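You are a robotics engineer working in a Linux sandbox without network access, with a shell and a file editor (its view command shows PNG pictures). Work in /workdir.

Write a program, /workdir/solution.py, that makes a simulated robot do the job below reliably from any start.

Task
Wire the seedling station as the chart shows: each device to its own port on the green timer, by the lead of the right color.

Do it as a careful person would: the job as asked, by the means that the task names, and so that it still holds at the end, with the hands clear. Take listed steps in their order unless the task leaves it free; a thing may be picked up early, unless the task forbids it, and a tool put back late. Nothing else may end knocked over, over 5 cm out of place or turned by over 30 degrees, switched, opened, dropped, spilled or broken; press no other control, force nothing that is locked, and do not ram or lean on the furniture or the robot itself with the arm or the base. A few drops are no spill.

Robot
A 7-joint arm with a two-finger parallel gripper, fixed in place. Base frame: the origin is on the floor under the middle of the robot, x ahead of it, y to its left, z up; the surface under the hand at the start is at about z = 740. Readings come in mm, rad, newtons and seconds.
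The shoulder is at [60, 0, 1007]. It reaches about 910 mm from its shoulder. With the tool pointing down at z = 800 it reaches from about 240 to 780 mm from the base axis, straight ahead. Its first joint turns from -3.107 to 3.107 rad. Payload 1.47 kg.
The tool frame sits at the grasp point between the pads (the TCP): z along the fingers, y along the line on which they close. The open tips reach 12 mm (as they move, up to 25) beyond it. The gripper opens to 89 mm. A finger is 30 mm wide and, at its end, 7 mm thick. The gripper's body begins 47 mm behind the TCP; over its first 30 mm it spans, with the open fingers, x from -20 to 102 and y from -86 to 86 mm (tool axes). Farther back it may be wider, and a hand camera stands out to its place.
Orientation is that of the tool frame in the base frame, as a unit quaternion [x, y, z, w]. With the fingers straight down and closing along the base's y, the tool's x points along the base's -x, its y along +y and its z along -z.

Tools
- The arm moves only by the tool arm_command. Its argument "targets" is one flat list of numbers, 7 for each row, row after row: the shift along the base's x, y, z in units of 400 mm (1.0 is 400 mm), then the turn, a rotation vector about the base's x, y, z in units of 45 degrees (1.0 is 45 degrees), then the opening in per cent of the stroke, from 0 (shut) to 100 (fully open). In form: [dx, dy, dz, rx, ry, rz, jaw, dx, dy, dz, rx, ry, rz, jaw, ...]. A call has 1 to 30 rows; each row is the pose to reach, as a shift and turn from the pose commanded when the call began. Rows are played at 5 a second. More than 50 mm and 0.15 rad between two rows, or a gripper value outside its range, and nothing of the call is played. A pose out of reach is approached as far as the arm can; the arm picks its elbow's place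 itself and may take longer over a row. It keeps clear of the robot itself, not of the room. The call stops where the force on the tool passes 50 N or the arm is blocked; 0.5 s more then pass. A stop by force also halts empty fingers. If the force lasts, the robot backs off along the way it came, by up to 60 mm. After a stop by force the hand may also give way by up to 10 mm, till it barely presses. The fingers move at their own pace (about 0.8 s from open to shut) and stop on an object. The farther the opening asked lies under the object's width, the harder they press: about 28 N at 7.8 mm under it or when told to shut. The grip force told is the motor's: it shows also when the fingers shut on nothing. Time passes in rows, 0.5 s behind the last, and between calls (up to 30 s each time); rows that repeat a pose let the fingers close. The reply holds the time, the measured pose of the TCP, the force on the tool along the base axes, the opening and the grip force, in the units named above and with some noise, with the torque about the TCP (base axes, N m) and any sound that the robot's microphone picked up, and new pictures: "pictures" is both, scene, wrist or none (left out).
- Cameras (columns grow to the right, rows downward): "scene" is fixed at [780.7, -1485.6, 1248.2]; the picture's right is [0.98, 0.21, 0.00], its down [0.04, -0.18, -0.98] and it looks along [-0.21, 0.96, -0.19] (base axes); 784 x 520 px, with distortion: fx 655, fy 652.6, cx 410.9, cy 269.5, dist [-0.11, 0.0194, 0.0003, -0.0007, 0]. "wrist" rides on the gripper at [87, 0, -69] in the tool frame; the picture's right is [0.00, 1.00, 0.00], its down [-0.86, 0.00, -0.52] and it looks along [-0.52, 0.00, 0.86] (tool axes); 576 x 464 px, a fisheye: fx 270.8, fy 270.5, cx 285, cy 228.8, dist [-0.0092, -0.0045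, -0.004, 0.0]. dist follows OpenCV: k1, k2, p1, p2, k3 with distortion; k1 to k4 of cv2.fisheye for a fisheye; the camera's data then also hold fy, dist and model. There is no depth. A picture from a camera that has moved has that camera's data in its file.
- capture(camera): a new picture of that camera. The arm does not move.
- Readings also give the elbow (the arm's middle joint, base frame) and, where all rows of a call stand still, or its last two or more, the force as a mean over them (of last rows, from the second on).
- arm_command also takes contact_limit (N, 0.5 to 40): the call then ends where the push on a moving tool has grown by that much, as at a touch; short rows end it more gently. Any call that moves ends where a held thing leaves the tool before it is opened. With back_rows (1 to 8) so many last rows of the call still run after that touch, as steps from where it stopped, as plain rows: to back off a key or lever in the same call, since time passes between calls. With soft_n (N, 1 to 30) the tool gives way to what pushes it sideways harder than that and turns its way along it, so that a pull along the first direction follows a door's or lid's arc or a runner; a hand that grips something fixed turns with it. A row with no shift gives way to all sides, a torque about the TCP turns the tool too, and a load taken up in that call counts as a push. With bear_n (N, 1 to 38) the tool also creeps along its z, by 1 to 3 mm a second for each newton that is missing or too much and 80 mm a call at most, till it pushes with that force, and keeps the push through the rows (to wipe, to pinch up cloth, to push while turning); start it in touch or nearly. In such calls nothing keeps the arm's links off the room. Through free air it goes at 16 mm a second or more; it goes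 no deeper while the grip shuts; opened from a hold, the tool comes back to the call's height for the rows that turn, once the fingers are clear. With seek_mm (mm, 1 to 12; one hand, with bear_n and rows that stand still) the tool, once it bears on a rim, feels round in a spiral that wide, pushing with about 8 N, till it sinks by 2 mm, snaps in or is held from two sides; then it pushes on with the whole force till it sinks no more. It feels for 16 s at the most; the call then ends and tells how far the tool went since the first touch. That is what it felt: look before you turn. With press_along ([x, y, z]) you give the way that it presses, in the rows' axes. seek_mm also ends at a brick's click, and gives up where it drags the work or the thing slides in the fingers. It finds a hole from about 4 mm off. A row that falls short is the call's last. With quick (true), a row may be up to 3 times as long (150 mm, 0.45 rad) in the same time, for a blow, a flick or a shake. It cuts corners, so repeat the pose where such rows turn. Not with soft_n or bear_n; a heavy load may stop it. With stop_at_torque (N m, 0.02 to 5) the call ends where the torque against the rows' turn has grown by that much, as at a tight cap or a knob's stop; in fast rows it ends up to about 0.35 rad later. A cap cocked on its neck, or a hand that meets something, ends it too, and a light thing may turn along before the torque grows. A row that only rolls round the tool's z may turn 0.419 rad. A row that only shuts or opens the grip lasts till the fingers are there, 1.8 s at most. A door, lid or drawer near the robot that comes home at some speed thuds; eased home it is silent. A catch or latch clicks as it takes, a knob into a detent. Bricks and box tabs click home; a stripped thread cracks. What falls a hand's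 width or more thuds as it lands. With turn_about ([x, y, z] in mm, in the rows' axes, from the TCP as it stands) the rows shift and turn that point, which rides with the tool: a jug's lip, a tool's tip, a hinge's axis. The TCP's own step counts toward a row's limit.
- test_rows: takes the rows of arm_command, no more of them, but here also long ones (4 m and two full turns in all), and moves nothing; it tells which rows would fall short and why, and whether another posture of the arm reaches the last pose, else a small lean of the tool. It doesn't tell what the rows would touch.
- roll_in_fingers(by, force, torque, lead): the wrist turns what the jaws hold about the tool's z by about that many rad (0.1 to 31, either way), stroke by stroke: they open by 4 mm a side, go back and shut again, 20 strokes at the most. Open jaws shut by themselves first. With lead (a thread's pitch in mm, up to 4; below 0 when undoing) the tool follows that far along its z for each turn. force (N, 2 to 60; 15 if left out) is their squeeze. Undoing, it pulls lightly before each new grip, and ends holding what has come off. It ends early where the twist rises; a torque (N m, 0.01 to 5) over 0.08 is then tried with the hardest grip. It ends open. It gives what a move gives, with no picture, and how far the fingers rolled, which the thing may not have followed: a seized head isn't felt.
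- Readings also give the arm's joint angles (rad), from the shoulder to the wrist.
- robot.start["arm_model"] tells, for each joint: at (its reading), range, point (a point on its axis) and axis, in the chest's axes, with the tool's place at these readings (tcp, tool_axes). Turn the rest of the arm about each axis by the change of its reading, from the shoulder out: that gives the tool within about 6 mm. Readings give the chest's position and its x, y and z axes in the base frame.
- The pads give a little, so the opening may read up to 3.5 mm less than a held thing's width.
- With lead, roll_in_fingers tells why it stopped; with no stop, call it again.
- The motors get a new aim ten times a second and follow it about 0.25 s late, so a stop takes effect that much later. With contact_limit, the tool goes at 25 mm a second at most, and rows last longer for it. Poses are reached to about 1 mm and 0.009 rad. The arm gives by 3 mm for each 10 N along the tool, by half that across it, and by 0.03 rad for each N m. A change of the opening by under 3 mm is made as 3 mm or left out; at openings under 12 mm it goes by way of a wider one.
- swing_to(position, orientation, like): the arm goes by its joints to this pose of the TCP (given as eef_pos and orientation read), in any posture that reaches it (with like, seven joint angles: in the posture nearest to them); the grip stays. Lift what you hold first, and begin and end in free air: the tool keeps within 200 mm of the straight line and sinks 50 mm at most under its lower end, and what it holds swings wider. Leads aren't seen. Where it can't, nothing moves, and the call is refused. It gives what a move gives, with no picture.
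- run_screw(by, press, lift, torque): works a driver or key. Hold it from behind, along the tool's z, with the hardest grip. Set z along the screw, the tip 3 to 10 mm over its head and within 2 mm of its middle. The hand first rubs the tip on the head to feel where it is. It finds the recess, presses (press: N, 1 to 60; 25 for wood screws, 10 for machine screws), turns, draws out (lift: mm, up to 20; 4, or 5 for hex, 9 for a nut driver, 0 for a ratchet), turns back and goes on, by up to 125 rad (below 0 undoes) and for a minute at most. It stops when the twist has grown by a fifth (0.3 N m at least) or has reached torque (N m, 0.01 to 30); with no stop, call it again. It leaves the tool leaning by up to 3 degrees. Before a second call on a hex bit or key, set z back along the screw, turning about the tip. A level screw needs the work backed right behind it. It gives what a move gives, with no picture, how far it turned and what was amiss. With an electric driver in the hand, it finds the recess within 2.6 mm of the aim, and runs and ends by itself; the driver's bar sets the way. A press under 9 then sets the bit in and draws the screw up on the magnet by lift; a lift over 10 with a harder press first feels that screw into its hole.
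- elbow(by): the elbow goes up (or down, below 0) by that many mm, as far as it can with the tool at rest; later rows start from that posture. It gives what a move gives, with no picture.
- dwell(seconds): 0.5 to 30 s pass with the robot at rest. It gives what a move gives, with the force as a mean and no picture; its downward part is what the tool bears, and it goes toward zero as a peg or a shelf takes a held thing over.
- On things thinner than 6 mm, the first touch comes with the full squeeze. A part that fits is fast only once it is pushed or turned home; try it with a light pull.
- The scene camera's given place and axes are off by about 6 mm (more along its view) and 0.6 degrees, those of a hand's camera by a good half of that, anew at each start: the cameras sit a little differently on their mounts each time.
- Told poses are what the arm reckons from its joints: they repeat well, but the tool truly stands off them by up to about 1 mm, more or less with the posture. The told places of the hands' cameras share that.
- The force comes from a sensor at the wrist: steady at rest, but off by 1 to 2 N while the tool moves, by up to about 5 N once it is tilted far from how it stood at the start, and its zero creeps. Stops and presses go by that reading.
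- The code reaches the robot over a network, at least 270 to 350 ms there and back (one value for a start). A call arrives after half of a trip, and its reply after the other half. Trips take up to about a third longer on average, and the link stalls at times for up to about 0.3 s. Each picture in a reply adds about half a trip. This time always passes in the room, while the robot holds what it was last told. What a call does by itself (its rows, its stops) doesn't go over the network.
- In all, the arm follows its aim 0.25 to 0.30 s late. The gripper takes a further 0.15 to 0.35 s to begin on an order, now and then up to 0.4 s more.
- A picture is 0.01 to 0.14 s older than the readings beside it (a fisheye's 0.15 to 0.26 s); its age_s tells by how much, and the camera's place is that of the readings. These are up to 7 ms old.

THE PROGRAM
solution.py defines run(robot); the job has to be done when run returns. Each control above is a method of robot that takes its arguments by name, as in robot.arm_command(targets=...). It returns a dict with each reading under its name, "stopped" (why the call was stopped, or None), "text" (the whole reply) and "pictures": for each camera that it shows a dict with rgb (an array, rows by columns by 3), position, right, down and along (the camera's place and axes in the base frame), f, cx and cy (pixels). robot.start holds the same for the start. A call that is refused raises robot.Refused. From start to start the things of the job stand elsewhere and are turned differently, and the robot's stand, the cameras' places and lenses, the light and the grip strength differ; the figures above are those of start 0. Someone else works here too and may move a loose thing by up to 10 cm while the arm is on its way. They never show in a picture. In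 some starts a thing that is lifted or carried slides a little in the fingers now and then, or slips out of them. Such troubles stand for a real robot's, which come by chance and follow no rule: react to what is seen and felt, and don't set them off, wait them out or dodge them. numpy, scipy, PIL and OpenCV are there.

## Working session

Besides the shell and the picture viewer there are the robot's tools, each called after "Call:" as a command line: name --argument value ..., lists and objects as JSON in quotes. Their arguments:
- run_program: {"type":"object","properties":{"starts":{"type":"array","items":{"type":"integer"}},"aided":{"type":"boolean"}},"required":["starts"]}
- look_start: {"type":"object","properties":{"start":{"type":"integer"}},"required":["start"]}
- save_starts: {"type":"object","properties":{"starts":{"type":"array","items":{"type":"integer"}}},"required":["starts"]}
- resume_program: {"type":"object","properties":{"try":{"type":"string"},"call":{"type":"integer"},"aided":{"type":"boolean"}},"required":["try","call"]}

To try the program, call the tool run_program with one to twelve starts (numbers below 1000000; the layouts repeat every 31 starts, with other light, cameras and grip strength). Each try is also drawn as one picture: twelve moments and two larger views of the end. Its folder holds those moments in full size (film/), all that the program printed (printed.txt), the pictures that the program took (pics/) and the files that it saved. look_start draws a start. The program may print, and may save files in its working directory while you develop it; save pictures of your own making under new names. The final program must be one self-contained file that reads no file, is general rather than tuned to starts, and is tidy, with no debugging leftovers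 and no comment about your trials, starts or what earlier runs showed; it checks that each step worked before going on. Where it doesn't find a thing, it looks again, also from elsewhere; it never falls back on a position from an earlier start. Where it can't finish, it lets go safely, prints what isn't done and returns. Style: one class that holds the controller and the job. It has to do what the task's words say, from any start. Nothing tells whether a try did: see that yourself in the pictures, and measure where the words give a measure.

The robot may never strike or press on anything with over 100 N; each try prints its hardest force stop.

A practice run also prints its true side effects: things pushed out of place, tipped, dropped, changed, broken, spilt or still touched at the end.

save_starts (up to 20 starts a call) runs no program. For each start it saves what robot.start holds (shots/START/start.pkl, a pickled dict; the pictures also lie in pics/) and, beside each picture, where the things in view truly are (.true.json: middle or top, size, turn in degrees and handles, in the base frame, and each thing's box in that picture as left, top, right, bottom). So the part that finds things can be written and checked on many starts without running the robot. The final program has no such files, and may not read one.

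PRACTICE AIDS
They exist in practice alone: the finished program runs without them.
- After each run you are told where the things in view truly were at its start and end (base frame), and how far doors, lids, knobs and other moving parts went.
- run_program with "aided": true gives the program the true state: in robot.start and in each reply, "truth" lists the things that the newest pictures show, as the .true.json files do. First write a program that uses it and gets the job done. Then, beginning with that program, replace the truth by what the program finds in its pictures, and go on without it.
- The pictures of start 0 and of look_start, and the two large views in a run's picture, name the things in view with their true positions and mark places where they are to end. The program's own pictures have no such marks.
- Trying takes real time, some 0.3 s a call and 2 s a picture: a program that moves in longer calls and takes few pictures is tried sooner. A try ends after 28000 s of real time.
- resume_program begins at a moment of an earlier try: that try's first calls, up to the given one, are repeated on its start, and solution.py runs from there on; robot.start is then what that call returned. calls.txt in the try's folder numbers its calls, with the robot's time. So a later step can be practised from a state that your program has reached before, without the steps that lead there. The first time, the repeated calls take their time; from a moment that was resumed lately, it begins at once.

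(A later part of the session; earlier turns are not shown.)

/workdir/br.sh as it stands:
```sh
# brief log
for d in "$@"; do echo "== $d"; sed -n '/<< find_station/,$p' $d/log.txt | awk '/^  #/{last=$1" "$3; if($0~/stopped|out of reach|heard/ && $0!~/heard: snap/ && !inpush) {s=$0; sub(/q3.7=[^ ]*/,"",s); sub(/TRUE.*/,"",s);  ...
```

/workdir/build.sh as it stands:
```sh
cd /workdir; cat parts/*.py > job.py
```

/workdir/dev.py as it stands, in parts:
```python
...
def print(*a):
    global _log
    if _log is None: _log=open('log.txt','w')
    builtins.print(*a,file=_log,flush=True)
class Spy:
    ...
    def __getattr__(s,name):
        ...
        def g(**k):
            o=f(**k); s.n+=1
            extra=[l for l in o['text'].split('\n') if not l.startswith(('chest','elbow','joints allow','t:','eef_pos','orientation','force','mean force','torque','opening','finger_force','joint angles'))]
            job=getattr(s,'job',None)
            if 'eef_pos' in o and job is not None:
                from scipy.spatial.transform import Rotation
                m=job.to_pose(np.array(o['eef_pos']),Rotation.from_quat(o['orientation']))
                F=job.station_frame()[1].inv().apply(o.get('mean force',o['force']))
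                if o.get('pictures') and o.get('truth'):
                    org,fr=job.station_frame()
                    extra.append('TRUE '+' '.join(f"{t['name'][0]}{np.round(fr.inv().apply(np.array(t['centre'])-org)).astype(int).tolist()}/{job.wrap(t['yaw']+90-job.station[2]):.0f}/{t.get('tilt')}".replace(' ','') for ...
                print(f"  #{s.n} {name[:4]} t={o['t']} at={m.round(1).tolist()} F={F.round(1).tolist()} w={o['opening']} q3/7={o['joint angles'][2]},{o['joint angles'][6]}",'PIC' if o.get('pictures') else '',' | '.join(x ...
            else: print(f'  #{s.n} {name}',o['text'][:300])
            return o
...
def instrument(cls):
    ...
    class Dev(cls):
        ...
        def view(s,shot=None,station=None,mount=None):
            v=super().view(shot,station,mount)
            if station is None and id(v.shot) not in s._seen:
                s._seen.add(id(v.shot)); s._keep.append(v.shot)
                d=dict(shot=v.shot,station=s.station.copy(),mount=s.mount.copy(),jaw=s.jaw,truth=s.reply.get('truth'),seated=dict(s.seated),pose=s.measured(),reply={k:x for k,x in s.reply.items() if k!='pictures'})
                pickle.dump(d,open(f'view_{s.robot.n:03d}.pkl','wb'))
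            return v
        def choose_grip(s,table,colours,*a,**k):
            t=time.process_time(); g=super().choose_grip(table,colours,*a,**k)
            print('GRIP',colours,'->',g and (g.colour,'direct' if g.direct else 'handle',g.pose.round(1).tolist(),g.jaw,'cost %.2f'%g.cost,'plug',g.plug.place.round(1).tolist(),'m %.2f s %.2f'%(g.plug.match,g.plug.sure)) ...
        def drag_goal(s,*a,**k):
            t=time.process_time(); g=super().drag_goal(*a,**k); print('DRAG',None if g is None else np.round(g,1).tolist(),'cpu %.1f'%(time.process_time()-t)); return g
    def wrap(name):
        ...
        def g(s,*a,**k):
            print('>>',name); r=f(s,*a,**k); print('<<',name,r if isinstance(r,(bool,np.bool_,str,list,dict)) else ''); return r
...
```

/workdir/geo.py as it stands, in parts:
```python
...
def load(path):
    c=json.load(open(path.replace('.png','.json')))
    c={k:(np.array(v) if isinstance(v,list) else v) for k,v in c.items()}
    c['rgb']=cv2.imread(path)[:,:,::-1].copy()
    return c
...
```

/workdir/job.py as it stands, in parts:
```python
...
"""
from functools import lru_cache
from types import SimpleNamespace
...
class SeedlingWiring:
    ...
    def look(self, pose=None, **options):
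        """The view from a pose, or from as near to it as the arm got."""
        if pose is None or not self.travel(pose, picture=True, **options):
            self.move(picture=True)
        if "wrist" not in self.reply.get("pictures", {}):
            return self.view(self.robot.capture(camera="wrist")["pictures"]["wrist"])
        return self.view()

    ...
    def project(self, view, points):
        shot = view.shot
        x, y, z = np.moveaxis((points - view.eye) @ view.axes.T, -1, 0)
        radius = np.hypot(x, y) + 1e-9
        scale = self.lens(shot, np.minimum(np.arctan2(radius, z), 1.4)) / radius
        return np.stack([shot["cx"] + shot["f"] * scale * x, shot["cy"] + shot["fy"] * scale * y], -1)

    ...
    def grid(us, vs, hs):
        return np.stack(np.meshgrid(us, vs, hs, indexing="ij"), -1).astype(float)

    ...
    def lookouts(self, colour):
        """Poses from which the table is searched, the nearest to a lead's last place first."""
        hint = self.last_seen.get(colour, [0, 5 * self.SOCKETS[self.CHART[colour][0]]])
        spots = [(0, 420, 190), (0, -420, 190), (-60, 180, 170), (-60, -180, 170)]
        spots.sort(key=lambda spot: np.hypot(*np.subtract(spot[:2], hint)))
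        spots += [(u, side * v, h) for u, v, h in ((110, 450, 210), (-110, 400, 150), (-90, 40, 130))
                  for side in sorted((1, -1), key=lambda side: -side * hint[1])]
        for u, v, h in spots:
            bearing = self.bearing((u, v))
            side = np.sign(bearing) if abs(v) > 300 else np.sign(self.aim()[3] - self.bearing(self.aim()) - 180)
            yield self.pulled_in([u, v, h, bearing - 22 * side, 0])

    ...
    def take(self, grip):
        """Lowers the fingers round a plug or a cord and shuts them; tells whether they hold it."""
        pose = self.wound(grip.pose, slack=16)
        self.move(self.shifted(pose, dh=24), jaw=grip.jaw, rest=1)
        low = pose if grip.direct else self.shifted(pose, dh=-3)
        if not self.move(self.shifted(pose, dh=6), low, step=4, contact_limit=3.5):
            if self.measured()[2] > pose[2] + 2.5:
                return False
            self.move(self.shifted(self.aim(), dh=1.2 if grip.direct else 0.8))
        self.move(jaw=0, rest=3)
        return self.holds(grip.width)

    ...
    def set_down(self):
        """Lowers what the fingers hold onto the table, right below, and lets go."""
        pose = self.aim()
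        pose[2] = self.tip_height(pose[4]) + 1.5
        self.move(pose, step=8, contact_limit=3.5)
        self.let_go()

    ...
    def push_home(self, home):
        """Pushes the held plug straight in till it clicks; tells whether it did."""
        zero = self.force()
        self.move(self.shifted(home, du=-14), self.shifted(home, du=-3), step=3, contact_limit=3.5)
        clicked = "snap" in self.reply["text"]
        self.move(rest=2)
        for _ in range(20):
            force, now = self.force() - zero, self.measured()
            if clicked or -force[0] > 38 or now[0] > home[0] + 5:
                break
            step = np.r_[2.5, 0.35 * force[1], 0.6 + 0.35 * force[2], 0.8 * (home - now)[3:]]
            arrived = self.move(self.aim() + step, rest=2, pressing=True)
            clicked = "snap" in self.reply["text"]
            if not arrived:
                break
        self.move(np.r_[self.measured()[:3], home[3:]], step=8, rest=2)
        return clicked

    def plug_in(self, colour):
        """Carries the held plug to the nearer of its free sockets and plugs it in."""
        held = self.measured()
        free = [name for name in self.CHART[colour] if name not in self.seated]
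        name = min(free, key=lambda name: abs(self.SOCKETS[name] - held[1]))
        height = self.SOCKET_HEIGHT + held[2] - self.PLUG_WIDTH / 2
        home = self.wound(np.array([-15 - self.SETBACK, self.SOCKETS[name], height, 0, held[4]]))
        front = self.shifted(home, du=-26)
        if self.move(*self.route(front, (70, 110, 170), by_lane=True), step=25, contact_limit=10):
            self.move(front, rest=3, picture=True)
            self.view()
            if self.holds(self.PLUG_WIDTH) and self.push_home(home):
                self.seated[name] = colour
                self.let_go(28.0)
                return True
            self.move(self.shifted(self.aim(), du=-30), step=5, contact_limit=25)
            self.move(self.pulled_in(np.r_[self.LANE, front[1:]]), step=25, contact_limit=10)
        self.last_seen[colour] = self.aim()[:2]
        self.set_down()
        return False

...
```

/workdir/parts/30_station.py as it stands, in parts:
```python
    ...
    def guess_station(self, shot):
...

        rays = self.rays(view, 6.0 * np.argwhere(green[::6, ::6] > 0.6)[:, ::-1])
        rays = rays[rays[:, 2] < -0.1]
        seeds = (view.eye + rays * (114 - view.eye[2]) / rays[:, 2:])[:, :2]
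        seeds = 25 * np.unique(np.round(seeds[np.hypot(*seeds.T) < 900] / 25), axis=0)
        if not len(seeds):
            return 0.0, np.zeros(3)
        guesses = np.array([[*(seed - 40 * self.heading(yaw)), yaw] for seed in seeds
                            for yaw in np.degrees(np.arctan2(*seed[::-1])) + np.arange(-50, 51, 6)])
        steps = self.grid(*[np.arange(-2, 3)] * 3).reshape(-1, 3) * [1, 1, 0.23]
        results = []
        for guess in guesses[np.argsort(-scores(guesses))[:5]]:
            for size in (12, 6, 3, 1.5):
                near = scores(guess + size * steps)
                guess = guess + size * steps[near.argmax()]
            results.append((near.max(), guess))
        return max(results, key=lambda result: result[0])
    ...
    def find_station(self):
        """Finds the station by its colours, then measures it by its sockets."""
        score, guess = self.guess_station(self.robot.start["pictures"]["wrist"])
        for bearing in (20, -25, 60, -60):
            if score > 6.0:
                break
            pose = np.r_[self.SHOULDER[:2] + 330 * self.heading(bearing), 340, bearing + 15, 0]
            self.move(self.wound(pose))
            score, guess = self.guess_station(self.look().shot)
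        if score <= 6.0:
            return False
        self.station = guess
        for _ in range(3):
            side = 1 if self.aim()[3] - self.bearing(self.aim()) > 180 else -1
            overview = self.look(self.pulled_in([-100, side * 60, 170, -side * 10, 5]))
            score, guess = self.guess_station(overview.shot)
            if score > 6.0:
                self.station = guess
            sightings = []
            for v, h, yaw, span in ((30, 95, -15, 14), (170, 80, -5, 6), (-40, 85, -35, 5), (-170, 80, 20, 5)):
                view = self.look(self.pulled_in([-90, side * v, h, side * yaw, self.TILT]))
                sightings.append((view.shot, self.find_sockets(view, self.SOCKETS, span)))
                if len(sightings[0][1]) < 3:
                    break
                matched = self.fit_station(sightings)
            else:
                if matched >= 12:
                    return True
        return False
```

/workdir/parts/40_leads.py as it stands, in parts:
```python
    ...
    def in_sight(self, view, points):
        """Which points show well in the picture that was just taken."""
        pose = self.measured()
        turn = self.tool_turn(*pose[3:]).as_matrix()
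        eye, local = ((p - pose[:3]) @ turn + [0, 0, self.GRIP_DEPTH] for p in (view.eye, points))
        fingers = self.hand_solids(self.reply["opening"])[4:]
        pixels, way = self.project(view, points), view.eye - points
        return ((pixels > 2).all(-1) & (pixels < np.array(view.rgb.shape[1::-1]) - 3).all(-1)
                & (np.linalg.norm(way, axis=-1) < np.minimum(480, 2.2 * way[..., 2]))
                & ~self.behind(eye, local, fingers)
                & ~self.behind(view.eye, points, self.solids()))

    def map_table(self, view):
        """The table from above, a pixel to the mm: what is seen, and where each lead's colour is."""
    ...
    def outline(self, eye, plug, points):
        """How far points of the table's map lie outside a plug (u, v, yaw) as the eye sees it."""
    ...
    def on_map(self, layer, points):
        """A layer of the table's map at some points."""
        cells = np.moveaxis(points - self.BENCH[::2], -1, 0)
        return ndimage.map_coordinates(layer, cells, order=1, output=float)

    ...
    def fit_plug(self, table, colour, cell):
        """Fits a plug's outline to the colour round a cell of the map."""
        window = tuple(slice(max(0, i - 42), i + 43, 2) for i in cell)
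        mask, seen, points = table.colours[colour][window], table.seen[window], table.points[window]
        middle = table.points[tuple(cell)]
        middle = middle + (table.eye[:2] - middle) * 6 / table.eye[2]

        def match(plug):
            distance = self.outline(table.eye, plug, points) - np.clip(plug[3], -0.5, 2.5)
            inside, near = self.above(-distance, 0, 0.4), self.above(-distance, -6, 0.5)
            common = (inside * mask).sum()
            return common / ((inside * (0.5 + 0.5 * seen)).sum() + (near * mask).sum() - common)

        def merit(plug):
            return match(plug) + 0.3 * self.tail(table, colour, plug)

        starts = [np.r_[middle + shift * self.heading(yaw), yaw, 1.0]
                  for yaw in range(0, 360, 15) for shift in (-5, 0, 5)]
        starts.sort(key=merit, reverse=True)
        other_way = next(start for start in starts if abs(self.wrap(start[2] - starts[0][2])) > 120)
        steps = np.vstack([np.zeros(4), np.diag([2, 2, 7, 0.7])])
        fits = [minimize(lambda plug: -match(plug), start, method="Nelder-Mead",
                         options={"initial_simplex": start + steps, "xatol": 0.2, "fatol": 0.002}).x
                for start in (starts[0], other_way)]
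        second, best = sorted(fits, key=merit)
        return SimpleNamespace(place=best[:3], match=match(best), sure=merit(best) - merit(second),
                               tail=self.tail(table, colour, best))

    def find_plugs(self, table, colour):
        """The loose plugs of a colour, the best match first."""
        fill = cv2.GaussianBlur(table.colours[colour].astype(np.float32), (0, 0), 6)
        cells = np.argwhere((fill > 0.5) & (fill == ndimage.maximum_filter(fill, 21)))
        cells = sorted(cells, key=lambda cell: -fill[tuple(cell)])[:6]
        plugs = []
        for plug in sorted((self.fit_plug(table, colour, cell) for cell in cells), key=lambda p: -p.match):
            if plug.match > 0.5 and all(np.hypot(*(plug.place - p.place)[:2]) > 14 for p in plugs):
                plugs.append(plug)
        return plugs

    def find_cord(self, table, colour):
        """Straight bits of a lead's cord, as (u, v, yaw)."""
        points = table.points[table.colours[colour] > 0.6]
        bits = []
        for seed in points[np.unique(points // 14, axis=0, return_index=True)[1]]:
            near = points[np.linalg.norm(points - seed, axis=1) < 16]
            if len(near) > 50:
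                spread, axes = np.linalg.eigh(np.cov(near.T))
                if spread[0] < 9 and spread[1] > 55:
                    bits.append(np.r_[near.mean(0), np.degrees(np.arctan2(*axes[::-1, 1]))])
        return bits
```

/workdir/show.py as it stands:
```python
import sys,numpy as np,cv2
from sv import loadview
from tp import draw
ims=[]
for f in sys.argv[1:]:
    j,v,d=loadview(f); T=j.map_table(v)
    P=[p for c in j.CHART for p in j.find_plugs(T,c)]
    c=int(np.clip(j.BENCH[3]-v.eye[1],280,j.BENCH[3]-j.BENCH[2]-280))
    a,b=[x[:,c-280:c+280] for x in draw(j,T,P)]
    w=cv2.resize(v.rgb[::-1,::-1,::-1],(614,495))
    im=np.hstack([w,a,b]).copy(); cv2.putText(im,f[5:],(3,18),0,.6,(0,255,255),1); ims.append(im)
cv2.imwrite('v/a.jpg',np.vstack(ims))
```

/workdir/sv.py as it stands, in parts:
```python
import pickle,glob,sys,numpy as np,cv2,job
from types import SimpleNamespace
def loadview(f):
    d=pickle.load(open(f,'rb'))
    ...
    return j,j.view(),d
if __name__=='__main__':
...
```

View /workdir/v/a.jpg

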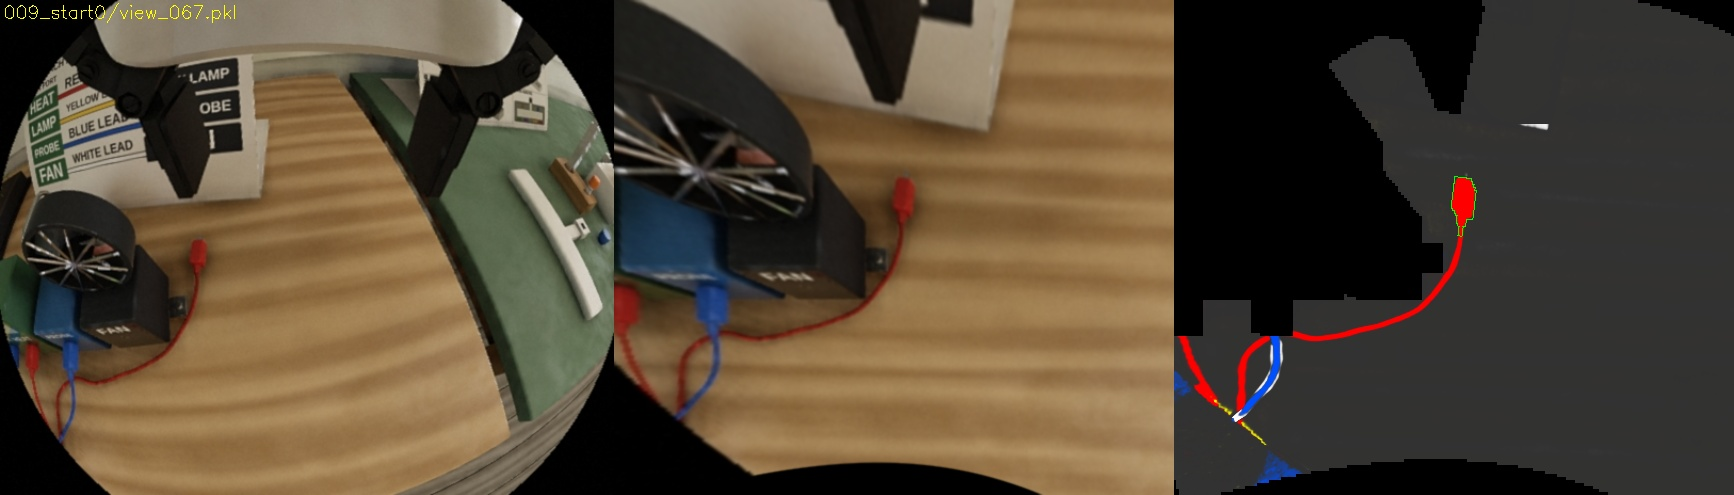

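```bash
cd /workdir && python show.py runs/009_start4/view_026.pkl runs/009_start4/view_048.pkl runs/009_start4/view_073.pkl; python - <<'E'
import pickle,glob
for D in ('009_start14','009_start1'):
  for f in sorted(glob.glob(f'/workdir/runs/{D}/view*'))[::2]:
    r=pickle.load(open(f,'rb'))['reply']; print(f[-7:-4],r['joint angles'],r['elbow'])
d=pickle.load(open('/workdir/shots/0/start.pkl','rb')); print([ (j['range']) for j in d['arm_model']['joints']] if 'joints' in d['arm_model'] else d['arm_model'])
E
```

```text
001 [1.203, -0.325, -0.424, 2.475, -0.19, 0.887, -2.861] [63.0, -53.0, 1300.1]
003 [1.295, -0.072, -0.278, 2.581, -0.164, 0.466, -2.683] [81.9, 24.9, 1303.0]
006 [1.077, 0.243, -0.895, 2.271, 0.531, 0.679, 1.798] [144.1, 71.0, 1284.1]
008 [0.225, 1.075, -0.611, 0.958, 0.824, 1.168, 1.855] [338.0, 32.8, 1108.9]
026 [0.36, 0.932, -0.805, 0.888, 0.62, 1.517, 2.522] [313.8, 55.0, 1153.1]
032 [1.606, 0.347, -1.014, 2.391, 0.723, 0.49, 2.367] [100.2, 127.0, 1272.9]
045 [0.71, 0.848, -0.885, 1.545, 0.716, 1.101, 2.117] [269.9, 127.0, 1175.8]
055 [0.468, 1.04, -0.791, 1.134, 0.848, 1.115, 2.257] [319.1, 89.0, 1123.1]
075 [0.387, 0.951, -0.876, 0.892, 0.674, 1.525, 2.503] [314.2, 59.9, 1150.1]
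085 [1.36, 0.428, -1.244, 1.93, 0.45, 1.112, 2.431] [137.0, 123.1, 1267.2]
095 [1.382, 0.45, -1.276, 1.93, 0.478, 1.119, 2.423] [135.9, 128.9, 1263.9]
103 [1.155, 0.215, -0.023, 2.374, -0.127, 0.393, -2.681] [107.1, 103.1, 1281.9]
118 [1.36, 0.579, 0.065, 1.696, -0.173, 0.719, -2.531] [100.0, 201.0, 1223.1]
138 [3.054, -0.895, -1.569, 1.953, -0.998, 1.279, -2.238] [292.0, 32.1, 1190.1]
142 [3.06, -0.829, -1.606, 1.96, -0.951, 1.229, -2.267] [281.1, 34.0, 1204.0]
146 [3.06, -0.841, -1.602, 1.958, -0.96, 1.229, -2.262] [283.1, 34.0, 1201.2]
149 [2.691, -0.801, -1.407, 2.121, -0.824, 1.3, -2.142] [265.9, -42.1, 1217.0]
157 [0.443, 0.428, -0.304, 2.053, 0.429, 0.569, 2.178] [217.9, 57.8, 1253.0]
174 [1.059, 0.689, 0.251, 1.536, -0.33, 0.792, -2.529] [159.0, 203.1, 1201.0]
192 [1.115, 0.501, 0.363, 1.443, -0.182, 1.236, -2.656] [124.0, 173.0, 1239.8]
199 [2.615, -0.384, -2.009, 2.426, -0.719, 0.475, -2.751] [196.9, -25.1, 1270.2]
214 [1.101, 0.07, -0.49, 2.168, 0.04, 0.915, 2.73] [112.0, 48.0, 1295.8]
001 [1.304, -0.288, -0.428, 2.443, -0.18, 0.885, -2.779] [70.9, -42.1, 1302.2]
003 [1.393, -0.016, -0.253, 2.517, -0.161, 0.49, -2.566] [80.8, 43.0, 1300.9]
006 [1.096, 0.105, -0.805, 2.389, 0.379, 0.59, 2.0] [124.1, 42.0, 1295.0]
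008 [0.297, 1.093, -0.564, 0.894, 0.675, 1.176, 2.103] [337.0, 55.0, 1102.3]
026 [0.408, 0.876, -0.731, 0.956, 0.546, 1.47, 2.531] [303.0, 66.9, 1165.0]
032 [1.25, 0.18, -0.559, 2.463, 0.314, 0.368, 2.775] [117.0, 83.0, 1287.1]
047 [0.567, 0.728, -0.588, 1.548, 0.457, 1.004, 2.044] [267.9, 97.0, 1196.9]
057 [0.342, 0.956, -0.438, 1.1, 0.564, 1.087, 1.972] [319.2, 69.1, 1137.0]
077 [0.323, 0.845, -0.55, 0.937, 0.41, 1.456, 2.583] [305.0, 52.9, 1167.8]
085 [0.379, 0.414, 0.852, 2.25, -0.735, 0.567, -2.143] [184.0, 91.9, 1260.9]
099 [1.031, 1.068, 0.572, 0.934, -0.705, 1.22, -1.759] [177.8, 253.0, 1108.9]
118 [0.986, 0.703, 0.731, 1.255, -0.461, 1.349, -2.519] [151.9, 201.9, 1205.0]
120 [0.944, 0.744, 0.473, 1.487, -0.572, 0.935, -1.885] [176.9, 203.1, 1191.1]
130 [0.403, 0.019, 0.721, 2.135, -0.017, 0.988, -2.744] [88.1, 50.0, 1298.9]
138 [0.037, 0.34, 0.192, 2.187, 0.07, 0.475, 2.508] [206.0, 14.8, 1266.3]
156 [0.855, 0.562, 0.702, 1.857, -0.463, 0.892, -1.484] [158.9, 165.9, 1233.9]
166 [0.942, 0.611, 0.649, 1.758, -0.66, 0.927, -1.489] [153.0, 182.0, 1223.0]
183 [0.963, 0.717, 0.77, 1.253, -0.485, 1.358, -2.505] [156.1, 201.9, 1202.7]
190 [-1.162, -0.368, 2.007, 2.44, 0.75, 0.469, 2.59] [54.1, 135.1, 1272.0]
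203 [-1.021, -0.276, 1.688, 2.185, 0.34, 0.949, 2.501] [60.0, 100.0, 1287.0]
{'at': [1.11631, -0.47595, 0.00401, 2.18149, 0.0014, 1.43571, -2.02214], 'range': [[-3.05433, 3.05433], [-2.02458, 2.05949], [-3.05433, 3.05433], [-0.05236, 3.15905], [-3.05433, 3.05433], [-1.65806, 3.10669], [-3.05433, 3.05433]], 'point': [[60.0, 0.0, 0.0], [60.0, 0.0, 0.0], [1.1, -120.6, 260.4], [21.4, -78.6, 284.5], [173.8, 236.3, 315.3], [173.8, 236.3, 315.3], [206.9, 304.7, 218.3]], 'axis': [[0.0, 0.0, 1.0], [-0.8985, 0.439, 0.0], [-0.2011, -0.4116, 0.8889], [-0.9, 0.4358, -0.0019], [0.4321, 0.8918, -0.1344], [-0.9, 0.436, -0.0004], [0.0005, 0.0, -1.0]], 'slides': [False, False, False, False, False, False, False], 'tcp': [207.0, 304.7, 68.5], 'tool_axes': [[-1.0, -0.0001, -0.0005], [-0.0001, 1.0, 0.0], [0.0005, 0.0, -1.0]]}
```

View /workdir/v/a.jpg

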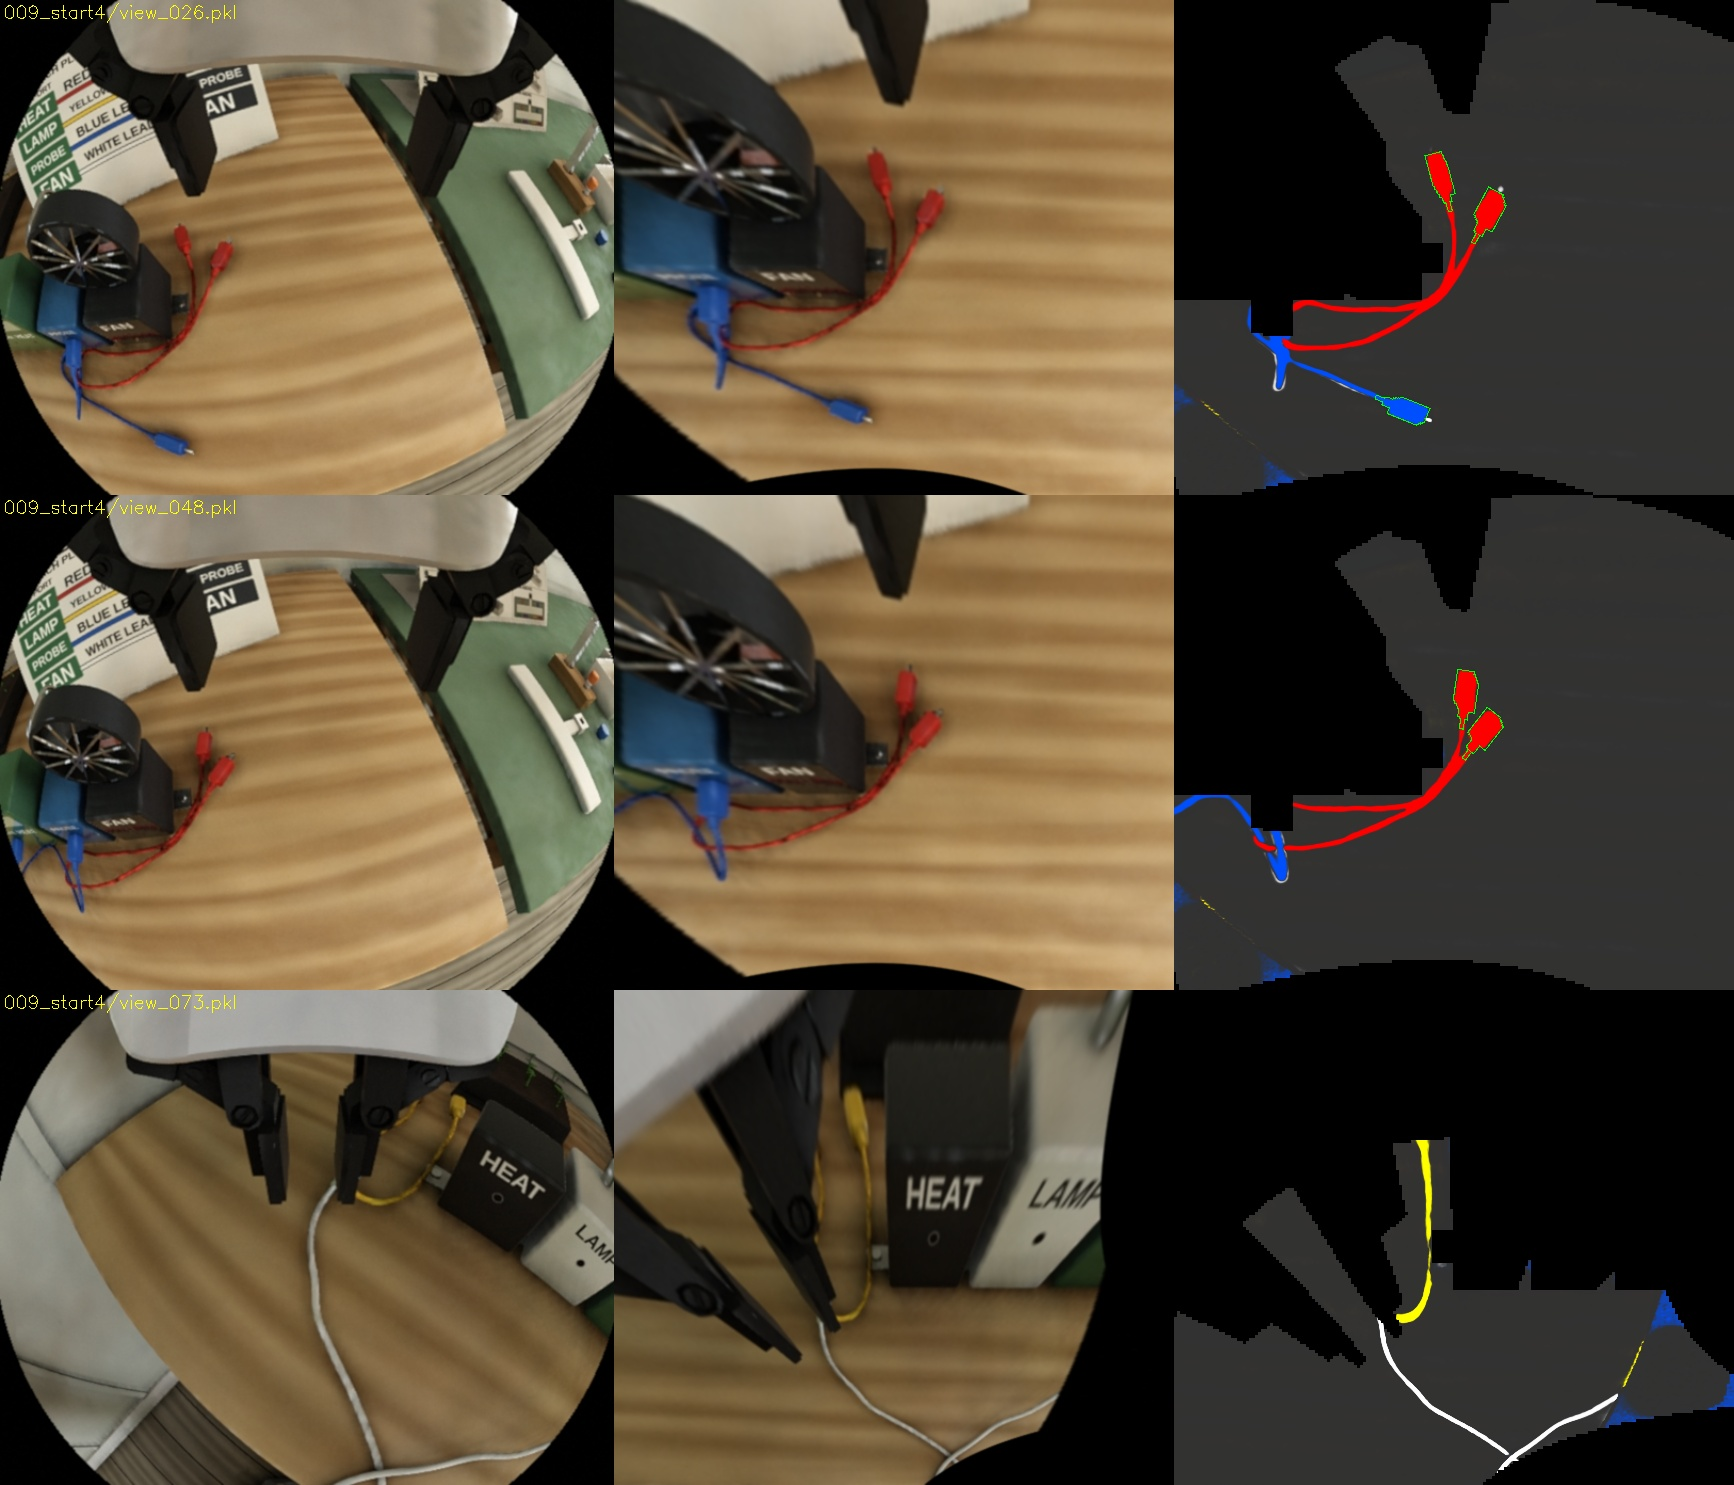

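```bash
cd /workdir && cp solution.py devsol.py && cat > solution.py <<'E'
import numpy as np
def run(robot):
    def p(o,n): print(n,o['t'],o['eef_pos'],o['joint angles'],o['elbow'],[l for l in o['text'].split('\n') if not l.startswith(('chest','elbow:','joints allow','t:','eef_pos','orientation','force','mean force','torque','opening','finger_force','joint angles'))])
    o=robot.start; p(o,'start')
    for k in range(3):
        o=robot.elbow(by=150); p(o,'elbow')
    q=o['joint angles']; b=np.arctan2(o['eef_pos'][1],o['eef_pos'][0]-60)
    o=robot.swing_to(position=o['eef_pos'],orientation=o['orientation'],like=[b,0.2,0,2.0,0,1.0,-2.6]); p(o,'swing')
    o=robot.elbow(by=150); p(o,'elbow')
E
python - <<'E'
import pickle,glob,numpy as np
for k in range(0,31,3):
    s=pickle.load(open(f'/workdir/shots/{k}/start.pkl','rb'))['pictures']['wrist']; g=s['rgb'].max(2)
    y,x=np.mgrid[:g.shape[0],:g.shape[1]]; r=np.hypot(x-s['cx'],y-s['cy'])
    prof=[np.percentile(g[(r>=a)&(r<a+2)],70) for a in range(280,330,4)]
    print(k,round(s['f']),np.round(prof).astype(int))
E
```

```text
0 271 [127 127 123 124   1   1   1   1   1   1   1   1   1]
3 271 [129 128 127 130   1   1   1   1   1   1   1   1   1]
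6 271 [132 131 133 138   0   1   1   1   1   1   1   1   1]
9 271 [157 156 158 159   2   1   1   1   1   1   1   1   1]
12 271 [127 127 127 130   2   1   1   1   1   1   1   1   1]
15 271 [159 161 165 160  33   2   2   2   2   2   2   2   2]
18 271 [91 94 91 93  4  1  1  1  1  1  1  1  1]
21 271 [155 157 159 157  28   1   1   1   1   1   1   1   1]
24 271 [159 161 162 165   2   1   1   1   1   1   1   1   1]
27 271 [163 164 166 168   2   1   1   1   1   1   1   1   2]
30 271 [138 136 134 134   1   1   1   1   1   1   1   1   1]
```

Call:
resume_program --try "runs/009_start14" --call 137

```text
start 14: the program ran to its end; ended at 407 s after 5 calls; force stops 0; side effects: none; picture: runs/010_start14/film.png
truly, at the start (base frame, mm): red lead middle [654.0, 35.0, 742.0]; red plug middle [765.0, 148.0, 748.0], turned -71.0 degrees; red plug middle [781.0, 103.0, 748.0], turned -71.0 degrees; yellow lead middle [220.0, 536.0, 743.0]; yellow plug middle [282.0, 632.0, 748.0], turned -45.0 degrees; yellow plug middle [316.0, 598.0, 748.0], turned -45.0 degrees; blue lead middle [746.0, -99.0, 743.0]; blue plug middle [797.0, 3.0, 748.0], turned -39.0 degrees; blue plug middle [834.0, -27.0, 748.0], turned -39.0 degrees; white lead middle [102.0, 491.0, 742.0]; white plug middle [175.0, 627.0, 748.0], turned -37.0 degrees; white plug middle [213.0, 598.0, 748.0], turned -37.0 degrees
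truly, at the end (base frame, mm): red lead middle [346.0, 281.0, 768.0]; red plug middle [287.0, 453.0, 780.0], turned -45.0 degrees; red plug middle [510.0, 231.0, 780.0], turned -45.0 degrees; yellow lead middle [232.0, 526.0, 743.0]; yellow plug middle [282.0, 631.0, 748.0], turned -41.0 degrees; yellow plug middle [317.0, 598.0, 748.0], turned -43.0 degrees; blue lead middle [451.0, 160.0, 760.0]; blue plug middle [566.0, 175.0, 780.0], turned -46.0 degrees; blue plug middle [474.0, 267.0, 780.0], turned -44.0 degrees; white lead middle [225.0, 372.0, 751.0]; white plug middle [400.0, 340.0, 780.0], turned -45.0 degrees; white plug middle [188.0, 566.0, 748.0], turned -15.0 degrees; seedling flat middle [518.0, 684.0, 779.0], turned -45.0 degrees
start 398.9 [273.1, 473.3, 914.4] [3.063, -0.895, -1.573, 1.946, -0.998, 1.288, -2.234] [292.1, 34.0, 1190.1] ['out of reach, approached as far as the arm can: row 6 (row 6: joint 1 at its end (1 is at the shoulder); short by 31.0 mm and 0.035 rad)']
elbow 400.2 [273.0, 472.9, 914.4] [3.063, -0.813, -1.616, 1.957, -0.929, 1.227, -2.272] [278.1, 34.9, 1207.2] ['out of reach, approached as far as the arm can: row 1']
elbow 401.4 [272.9, 473.0, 914.4] [3.061, -0.815, -1.614, 1.955, -0.93, 1.227, -2.271] [277.8, 34.9, 1206.0] ['out of reach, approached as far as the arm can: row 1']
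elbow 402.6 [272.9, 473.0, 914.4] [3.061, -0.815, -1.614, 1.957, -0.93, 1.227, -2.271] [277.8, 34.9, 1206.0] ['out of reach, approached as far as the arm can: row 1']
swing 405.9 [273.0, 472.6, 914.2] [1.1, 0.159, 0.058, 2.026, -0.04, 0.874, -2.864] [102.0, 89.1, 1287.9] []
elbow 407.1 [272.8, 472.8, 914.7] [1.101, 0.157, 0.058, 2.026, -0.04, 0.876, -2.864] [102.0, 89.1, 1287.9] ['out of reach, approached as far as the arm can: row 1']
```

```bash
cd /workdir && grep -A5 '>> take' runs/009_start1/log.txt runs/009_start14/log.txt | grep -B1 '<< take' | grep -o 'w=[0-9.]*' | tr '\n' ' '; cp devsol.py solution.py
cat > parts/00_head.py <<'E'
"""Wires the seedling station: four leads, each from a timer port to its device.

Places are given in the station's frame, in mm: u into the front faces, v to
the left along them, h above the table, from the foot of the timer's front.
A hand pose is (u, v, h, yaw, tilt, roll) of the point that holds a plug's axis.
Yaw is where a held plug points, tilt leans the finger tips that way, and roll
leans them to the left of it (degrees).
"""
from functools import lru_cache
from itertools import product
from types import SimpleNamespace

import cv2
import numpy as np
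from scipy import ndimage
from scipy.optimize import least_squares, minimize
from scipy.sparse.csgraph import dijkstra
from scipy.spatial.distance import cdist
from scipy.spatial.transform import Rotation


class SeedlingWiring:
    # The station: its sockets from left to right, and the wiring on its chart.
    SOCKETS = {"heat mat": 236.5, "grow lamp": 157.5, "timer FAN": 78.0, "timer LAMP": 26.0,
               "timer PROBE": -26.0, "timer HEAT": -78.0, "soil probe": -157.5, "fan": -236.5}
    CHART = {"red": ("timer HEAT", "heat mat"), "yellow": ("timer LAMP", "grow lamp"),
             "blue": ("timer PROBE", "soil probe"), "white": ("timer FAN", "fan")}
    SOCKET_HEIGHT = 40.0
    TABLE_Z = 740.0
    BENCH = (-195.0, 300.0, -580.0, 590.0)
    # Solids as (u0, u1, v0, v1, h0, h1).
    CHART_ZONE = (175, 400, -480, 150, 0, 270)
    SOLIDS = np.array([
        (0, 80, -108, 108, 0, 115),       # timer
        (0, 60, 204, 269, 0, 76),         # heat mat controller
        (0, 80, 125, 190, 0, 76),         # lamp base
        (0, 80, -190, -125, 0, 76),       # probe box
        (0, 80, -269, -204, 0, 76),       # fan base
        (33, 70, -291, -182, 100, 162),   # fan ring
        (33, 70, -278, -195, 76, 186),
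        (102, 184, -197, -115, 0, 72),    # pot
        (50, 150, -163, -151, 72, 135),   # probe wire
        (48, 110, 150, 165, 76, 190),     # lamp arm
        (100, 330, 150, 165, 160, 340),
        (185, 380, 165, 308, 0, 62),      # seed tray
        (26, 54, 269, 290, 0, 7),         # screw tabs
        (26, 54, -290, -269, 0, 7),
    ], float)

    # A lead. Its plug's body, sleeve and first bit of cord as (back, front, half width, heights).
    CORD_RADIUS = 2.0
    PLUG_WIDTH = 16.0
    PLUG_SHAPE = ((-15, 15, 8, (0, 4, 8, 12, 16)), (-26, -15, 4, (6, 10)), (-36, -26, 2, (7,)))

    # The robot.
    SHOULDER = np.array([60.0, 0.0, 1007.0])
    GRIP_DEPTH = 20.5    # from the TCP to a held plug's axis
    TIP_DEPTH = 25.0     # from the TCP to the tips, at small openings
    STROKE = 89.0
    TILT = 10.0
    SETBACK = 6.0        # from a plug's middle back to where it is held
    HOVER = 60.0         # how far from a grip the hand takes its last look
    DRAG_HEIGHT = 30.0
    LANE = -120.0        # u of the free lane in front of the station

    def __init__(self, robot):
        self.robot = robot
        self.reply = robot.start
        self.station = np.zeros(3)       # x, y and yaw in the base frame
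        self.mount = np.zeros(6)         # correction of the wrist camera's turn and place
        self.jaw = self.STROKE
        self.follow_arm()
        self.seated = {}                 # socket: colour of the plug in it
        self.cords = {colour: np.zeros((0, 2)) for colour in self.CHART}    # points where a lead showed
        self.plugs = {colour: [] for colour in self.CHART}                  # its loose plugs
        self.last_seen = {}              # colour: where its loose end was last
        self.failures = []               # places where a grip has failed
        self.snags = dict.fromkeys(self.CHART, 0)

E
cat > parts/10_motion.py <<'E'
    # ------------------------------------------------------------------ frames

    @staticmethod
    def heading(yaw):
        return np.array([np.cos(np.radians(yaw)), np.sin(np.radians(yaw))])

    @staticmethod
    def direction(way):
        return np.degrees(np.arctan2(way[..., 1], way[..., 0]))

    @staticmethod
    def wrap(angle):
        return (angle + 180.0) % 360.0 - 180.0

    @staticmethod
    def tool_turn(pose):
        return Rotation.from_euler("ZXY", [pose[3], pose[5], 180.0 - pose[4]], degrees=True)

    @staticmethod
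    def shifted(pose, du=0.0, dv=0.0, dh=0.0):
        return pose + np.array([du, dv, dh, 0, 0, 0])

    def backed(self, pose, distance):
        """The pose, drawn back along the fingers."""
        return self.shifted(pose, *self.tool_turn(pose).apply([0, 0, -distance]))

    def station_frame(self, station=None):
        x, y, yaw = self.station if station is None else station
        return np.array([x, y, self.TABLE_Z]), Rotation.from_euler("z", yaw, degrees=True)

    def to_base(self, pose):
        """The TCP's place and turn in the base frame for a hand pose."""
        origin, frame = self.station_frame()
        turn = frame * self.tool_turn(pose)
        return origin + frame.apply(pose[:3]) - turn.apply([0, 0, self.GRIP_DEPTH]), turn

    def to_pose(self, place, turn):
        origin, frame = self.station_frame()
        yaw, roll, pitch = (frame.inv() * turn).as_euler("ZXY", degrees=True)
        near = self.aim_yaw - self.station[2]
        point = frame.inv().apply(place + turn.apply([0, 0, self.GRIP_DEPTH]) - origin)
        return np.r_[point, near + self.wrap(yaw - near), self.wrap(180.0 - pitch), roll]

    def aim(self):
        return self.to_pose(self.aim_place, self.aim_turn)

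    def measured(self):
        return self.to_pose(np.array(self.reply["eef_pos"]),
                            Rotation.from_quat(self.reply["orientation"]))

    def follow_arm(self):
        """Takes the measured pose as the aim, with the whole turns that the last joint has made."""
        self.aim_place = np.array(self.reply["eef_pos"], float)
        self.aim_turn = Rotation.from_quat(self.reply["orientation"])
        yaw = self.aim_turn.as_euler("ZXY", degrees=True)[0]
        near = self.direction(self.aim_place - self.SHOULDER) + 180 - np.degrees(self.reply["joint angles"][6])
        self.aim_yaw = near + self.wrap(yaw - near)

    def force(self):
        force = self.reply.get("mean force", self.reply["force"])
        return self.station_frame()[1].inv().apply(force)

    def shoulder(self):
        (x, y), (cos, sin) = self.SHOULDER[:2] - self.station[:2], self.heading(self.station[2])
        return np.array([cos * x + sin * y, cos * y - sin * x, self.SHOULDER[2] - self.TABLE_Z])

    def bearing(self, point):
        """The direction in which a point lies from the shoulder."""
        return self.direction(np.asarray(point[:2]) - self.shoulder()[:2])

    def wound(self, pose, slack=9.0):
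        """The pose with the whole turns of yaw that the last joint allows, nearest to the present.

        The joint's stops lie where the hand points straight away from the shoulder;
        the elbow makes up for a little slack beyond them.
        """
        bearing, now = self.bearing(pose), self.aim()[3]
        offset = self.wrap(pose[3] - bearing)
        yaws = [bearing + turn for turn in (offset, offset + 360) if -slack <= turn <= 360 + slack]
        return np.r_[pose[:3], min(yaws, key=lambda yaw: abs(yaw - now)), pose[4:]]

    def stretch(self, pose):
        """The distance from the shoulder to the wrist."""
        along = self.tool_turn(pose).apply([0, 0, 1])
        span = pose[:3] - (247 + self.GRIP_DEPTH) * along - self.shoulder()
        axial = span @ along
        return np.hypot(np.linalg.norm(span - axial * along) - 76, axial)

    def in_reach(self, pose, slack=0.0):
        return 155 - slack < self.stretch(pose) < 630 + slack

    def pulled_in(self, pose):
        """The pose, brought toward the shoulder or away from it till the arm reaches it."""
        pose = np.array(pose, float)
        outward = self.heading(self.bearing(pose))
        for _ in range(100):
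            if self.in_reach(pose):
                break
            pose[:2] += outward * (5 if self.stretch(pose) < 400 else -5)
        return pose

    # ------------------------------------------------------------------ room for the hand

    def hand_solids(self, jaw):
        """The hand's body and fingers as boxes in the tool frame, at an opening in mm."""
        half = jaw / 2
        tip = self.TIP_DEPTH - 13 * max(0.0, (jaw - 20) / 69) ** 2
        body = [(-38, 38, -52, 52, -160, -70), (-46, 46, -46, 46, -250, -160),
                (30, 103, -20, 20, -110, -47), (-66, -38, -22, 22, -140, -92)]
        fingers = [(-16, 16, *sorted((side * half, side * (half + reach))), top, bottom)
                   for side in (-1, 1)
                   for reach, top, bottom in ((7, tip - 20, tip), (14, tip - 48, tip - 16),
                                              (26, tip - 75, tip - 42), (45, -100, tip - 62))]
        return np.array(body, float), np.array(fingers, float)

    @lru_cache(maxsize=None)
    def hand_points(self, jaw):
        """Points on the hand's surface, from the grip point, in the tool's axes."""
        points = []
        for box in np.vstack(self.hand_solids(jaw)).reshape(-1, 3, 2):
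            ticks = [np.linspace(low, high, 2 + int((high - low) // 28)) for low, high in box]
            block = self.grid(*ticks).reshape(-1, 3)
            points.append(block[((block == box[:, 0]) | (block == box[:, 1])).any(1)])
        return np.vstack(points) - [0, 0, self.GRIP_DEPTH]

    def solids(self):
        """The station's solids and the plugs that are in it."""
        plugs = [(-42, 0, self.SOCKETS[name] - 9, self.SOCKETS[name] + 9, 31, 49) for name in self.seated]
        return np.vstack([self.SOLIDS, *plugs])

    @staticmethod
    def distance_to(boxes, points):
        squares = 0.0
        for axis in range(3):
            x = points[:, axis, None]
            squares += np.maximum(np.maximum(boxes[:, 2 * axis] - x, x - boxes[:, 2 * axis + 1]), 0) ** 2
        return np.sqrt(squares.min(1))

    def clearance(self, pose, jaw):
        """How far the hand stays from the station and its chart."""
        points = self.hand_points(round(jaw)) @ self.tool_turn(pose).as_matrix().T + pose[:3]
        return self.distance_to(np.vstack([self.solids(), self.CHART_ZONE]), points).min()

    def room_along(self, poses, jaw):
        """The least clearance on a way; below 0 if a part of it is out of reach."""
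        room = np.inf
        for start, goal in zip(poses, poses[1:]):
            change = goal - start
            count = 2 + int(max(np.linalg.norm(change[:3]) / 15, np.linalg.norm(change[3:]) / 8))
            for pose in np.linspace(start, goal, count)[1:]:
                room = min(room, self.clearance(pose, jaw) if self.in_reach(pose, 6) else -1)
                if room <= 0:
                    return room
        return room

    # ------------------------------------------------------------------ motion

    def move(self, *poses, jaw=None, step=45.0, rest=0, picture=False, **options):
        """Goes through the poses in straight lines; tells whether it got to the last."""
        self.jaw = self.jaw if jaw is None else jaw
        path, last = [], self.aim()
        for pose in poses:
            change = pose - last
            turn = np.radians(abs(change[3:]).sum())
            count = int(np.ceil(max((np.linalg.norm(change[:3]) + 25 * turn) / step, turn / 0.135)))
            path += [last + change * (i + 1) / count for i in range(count)]
            last = pose
        path += [last] * max(rest, 2 * picture, not path)
        for first in range(0, len(path), 30):
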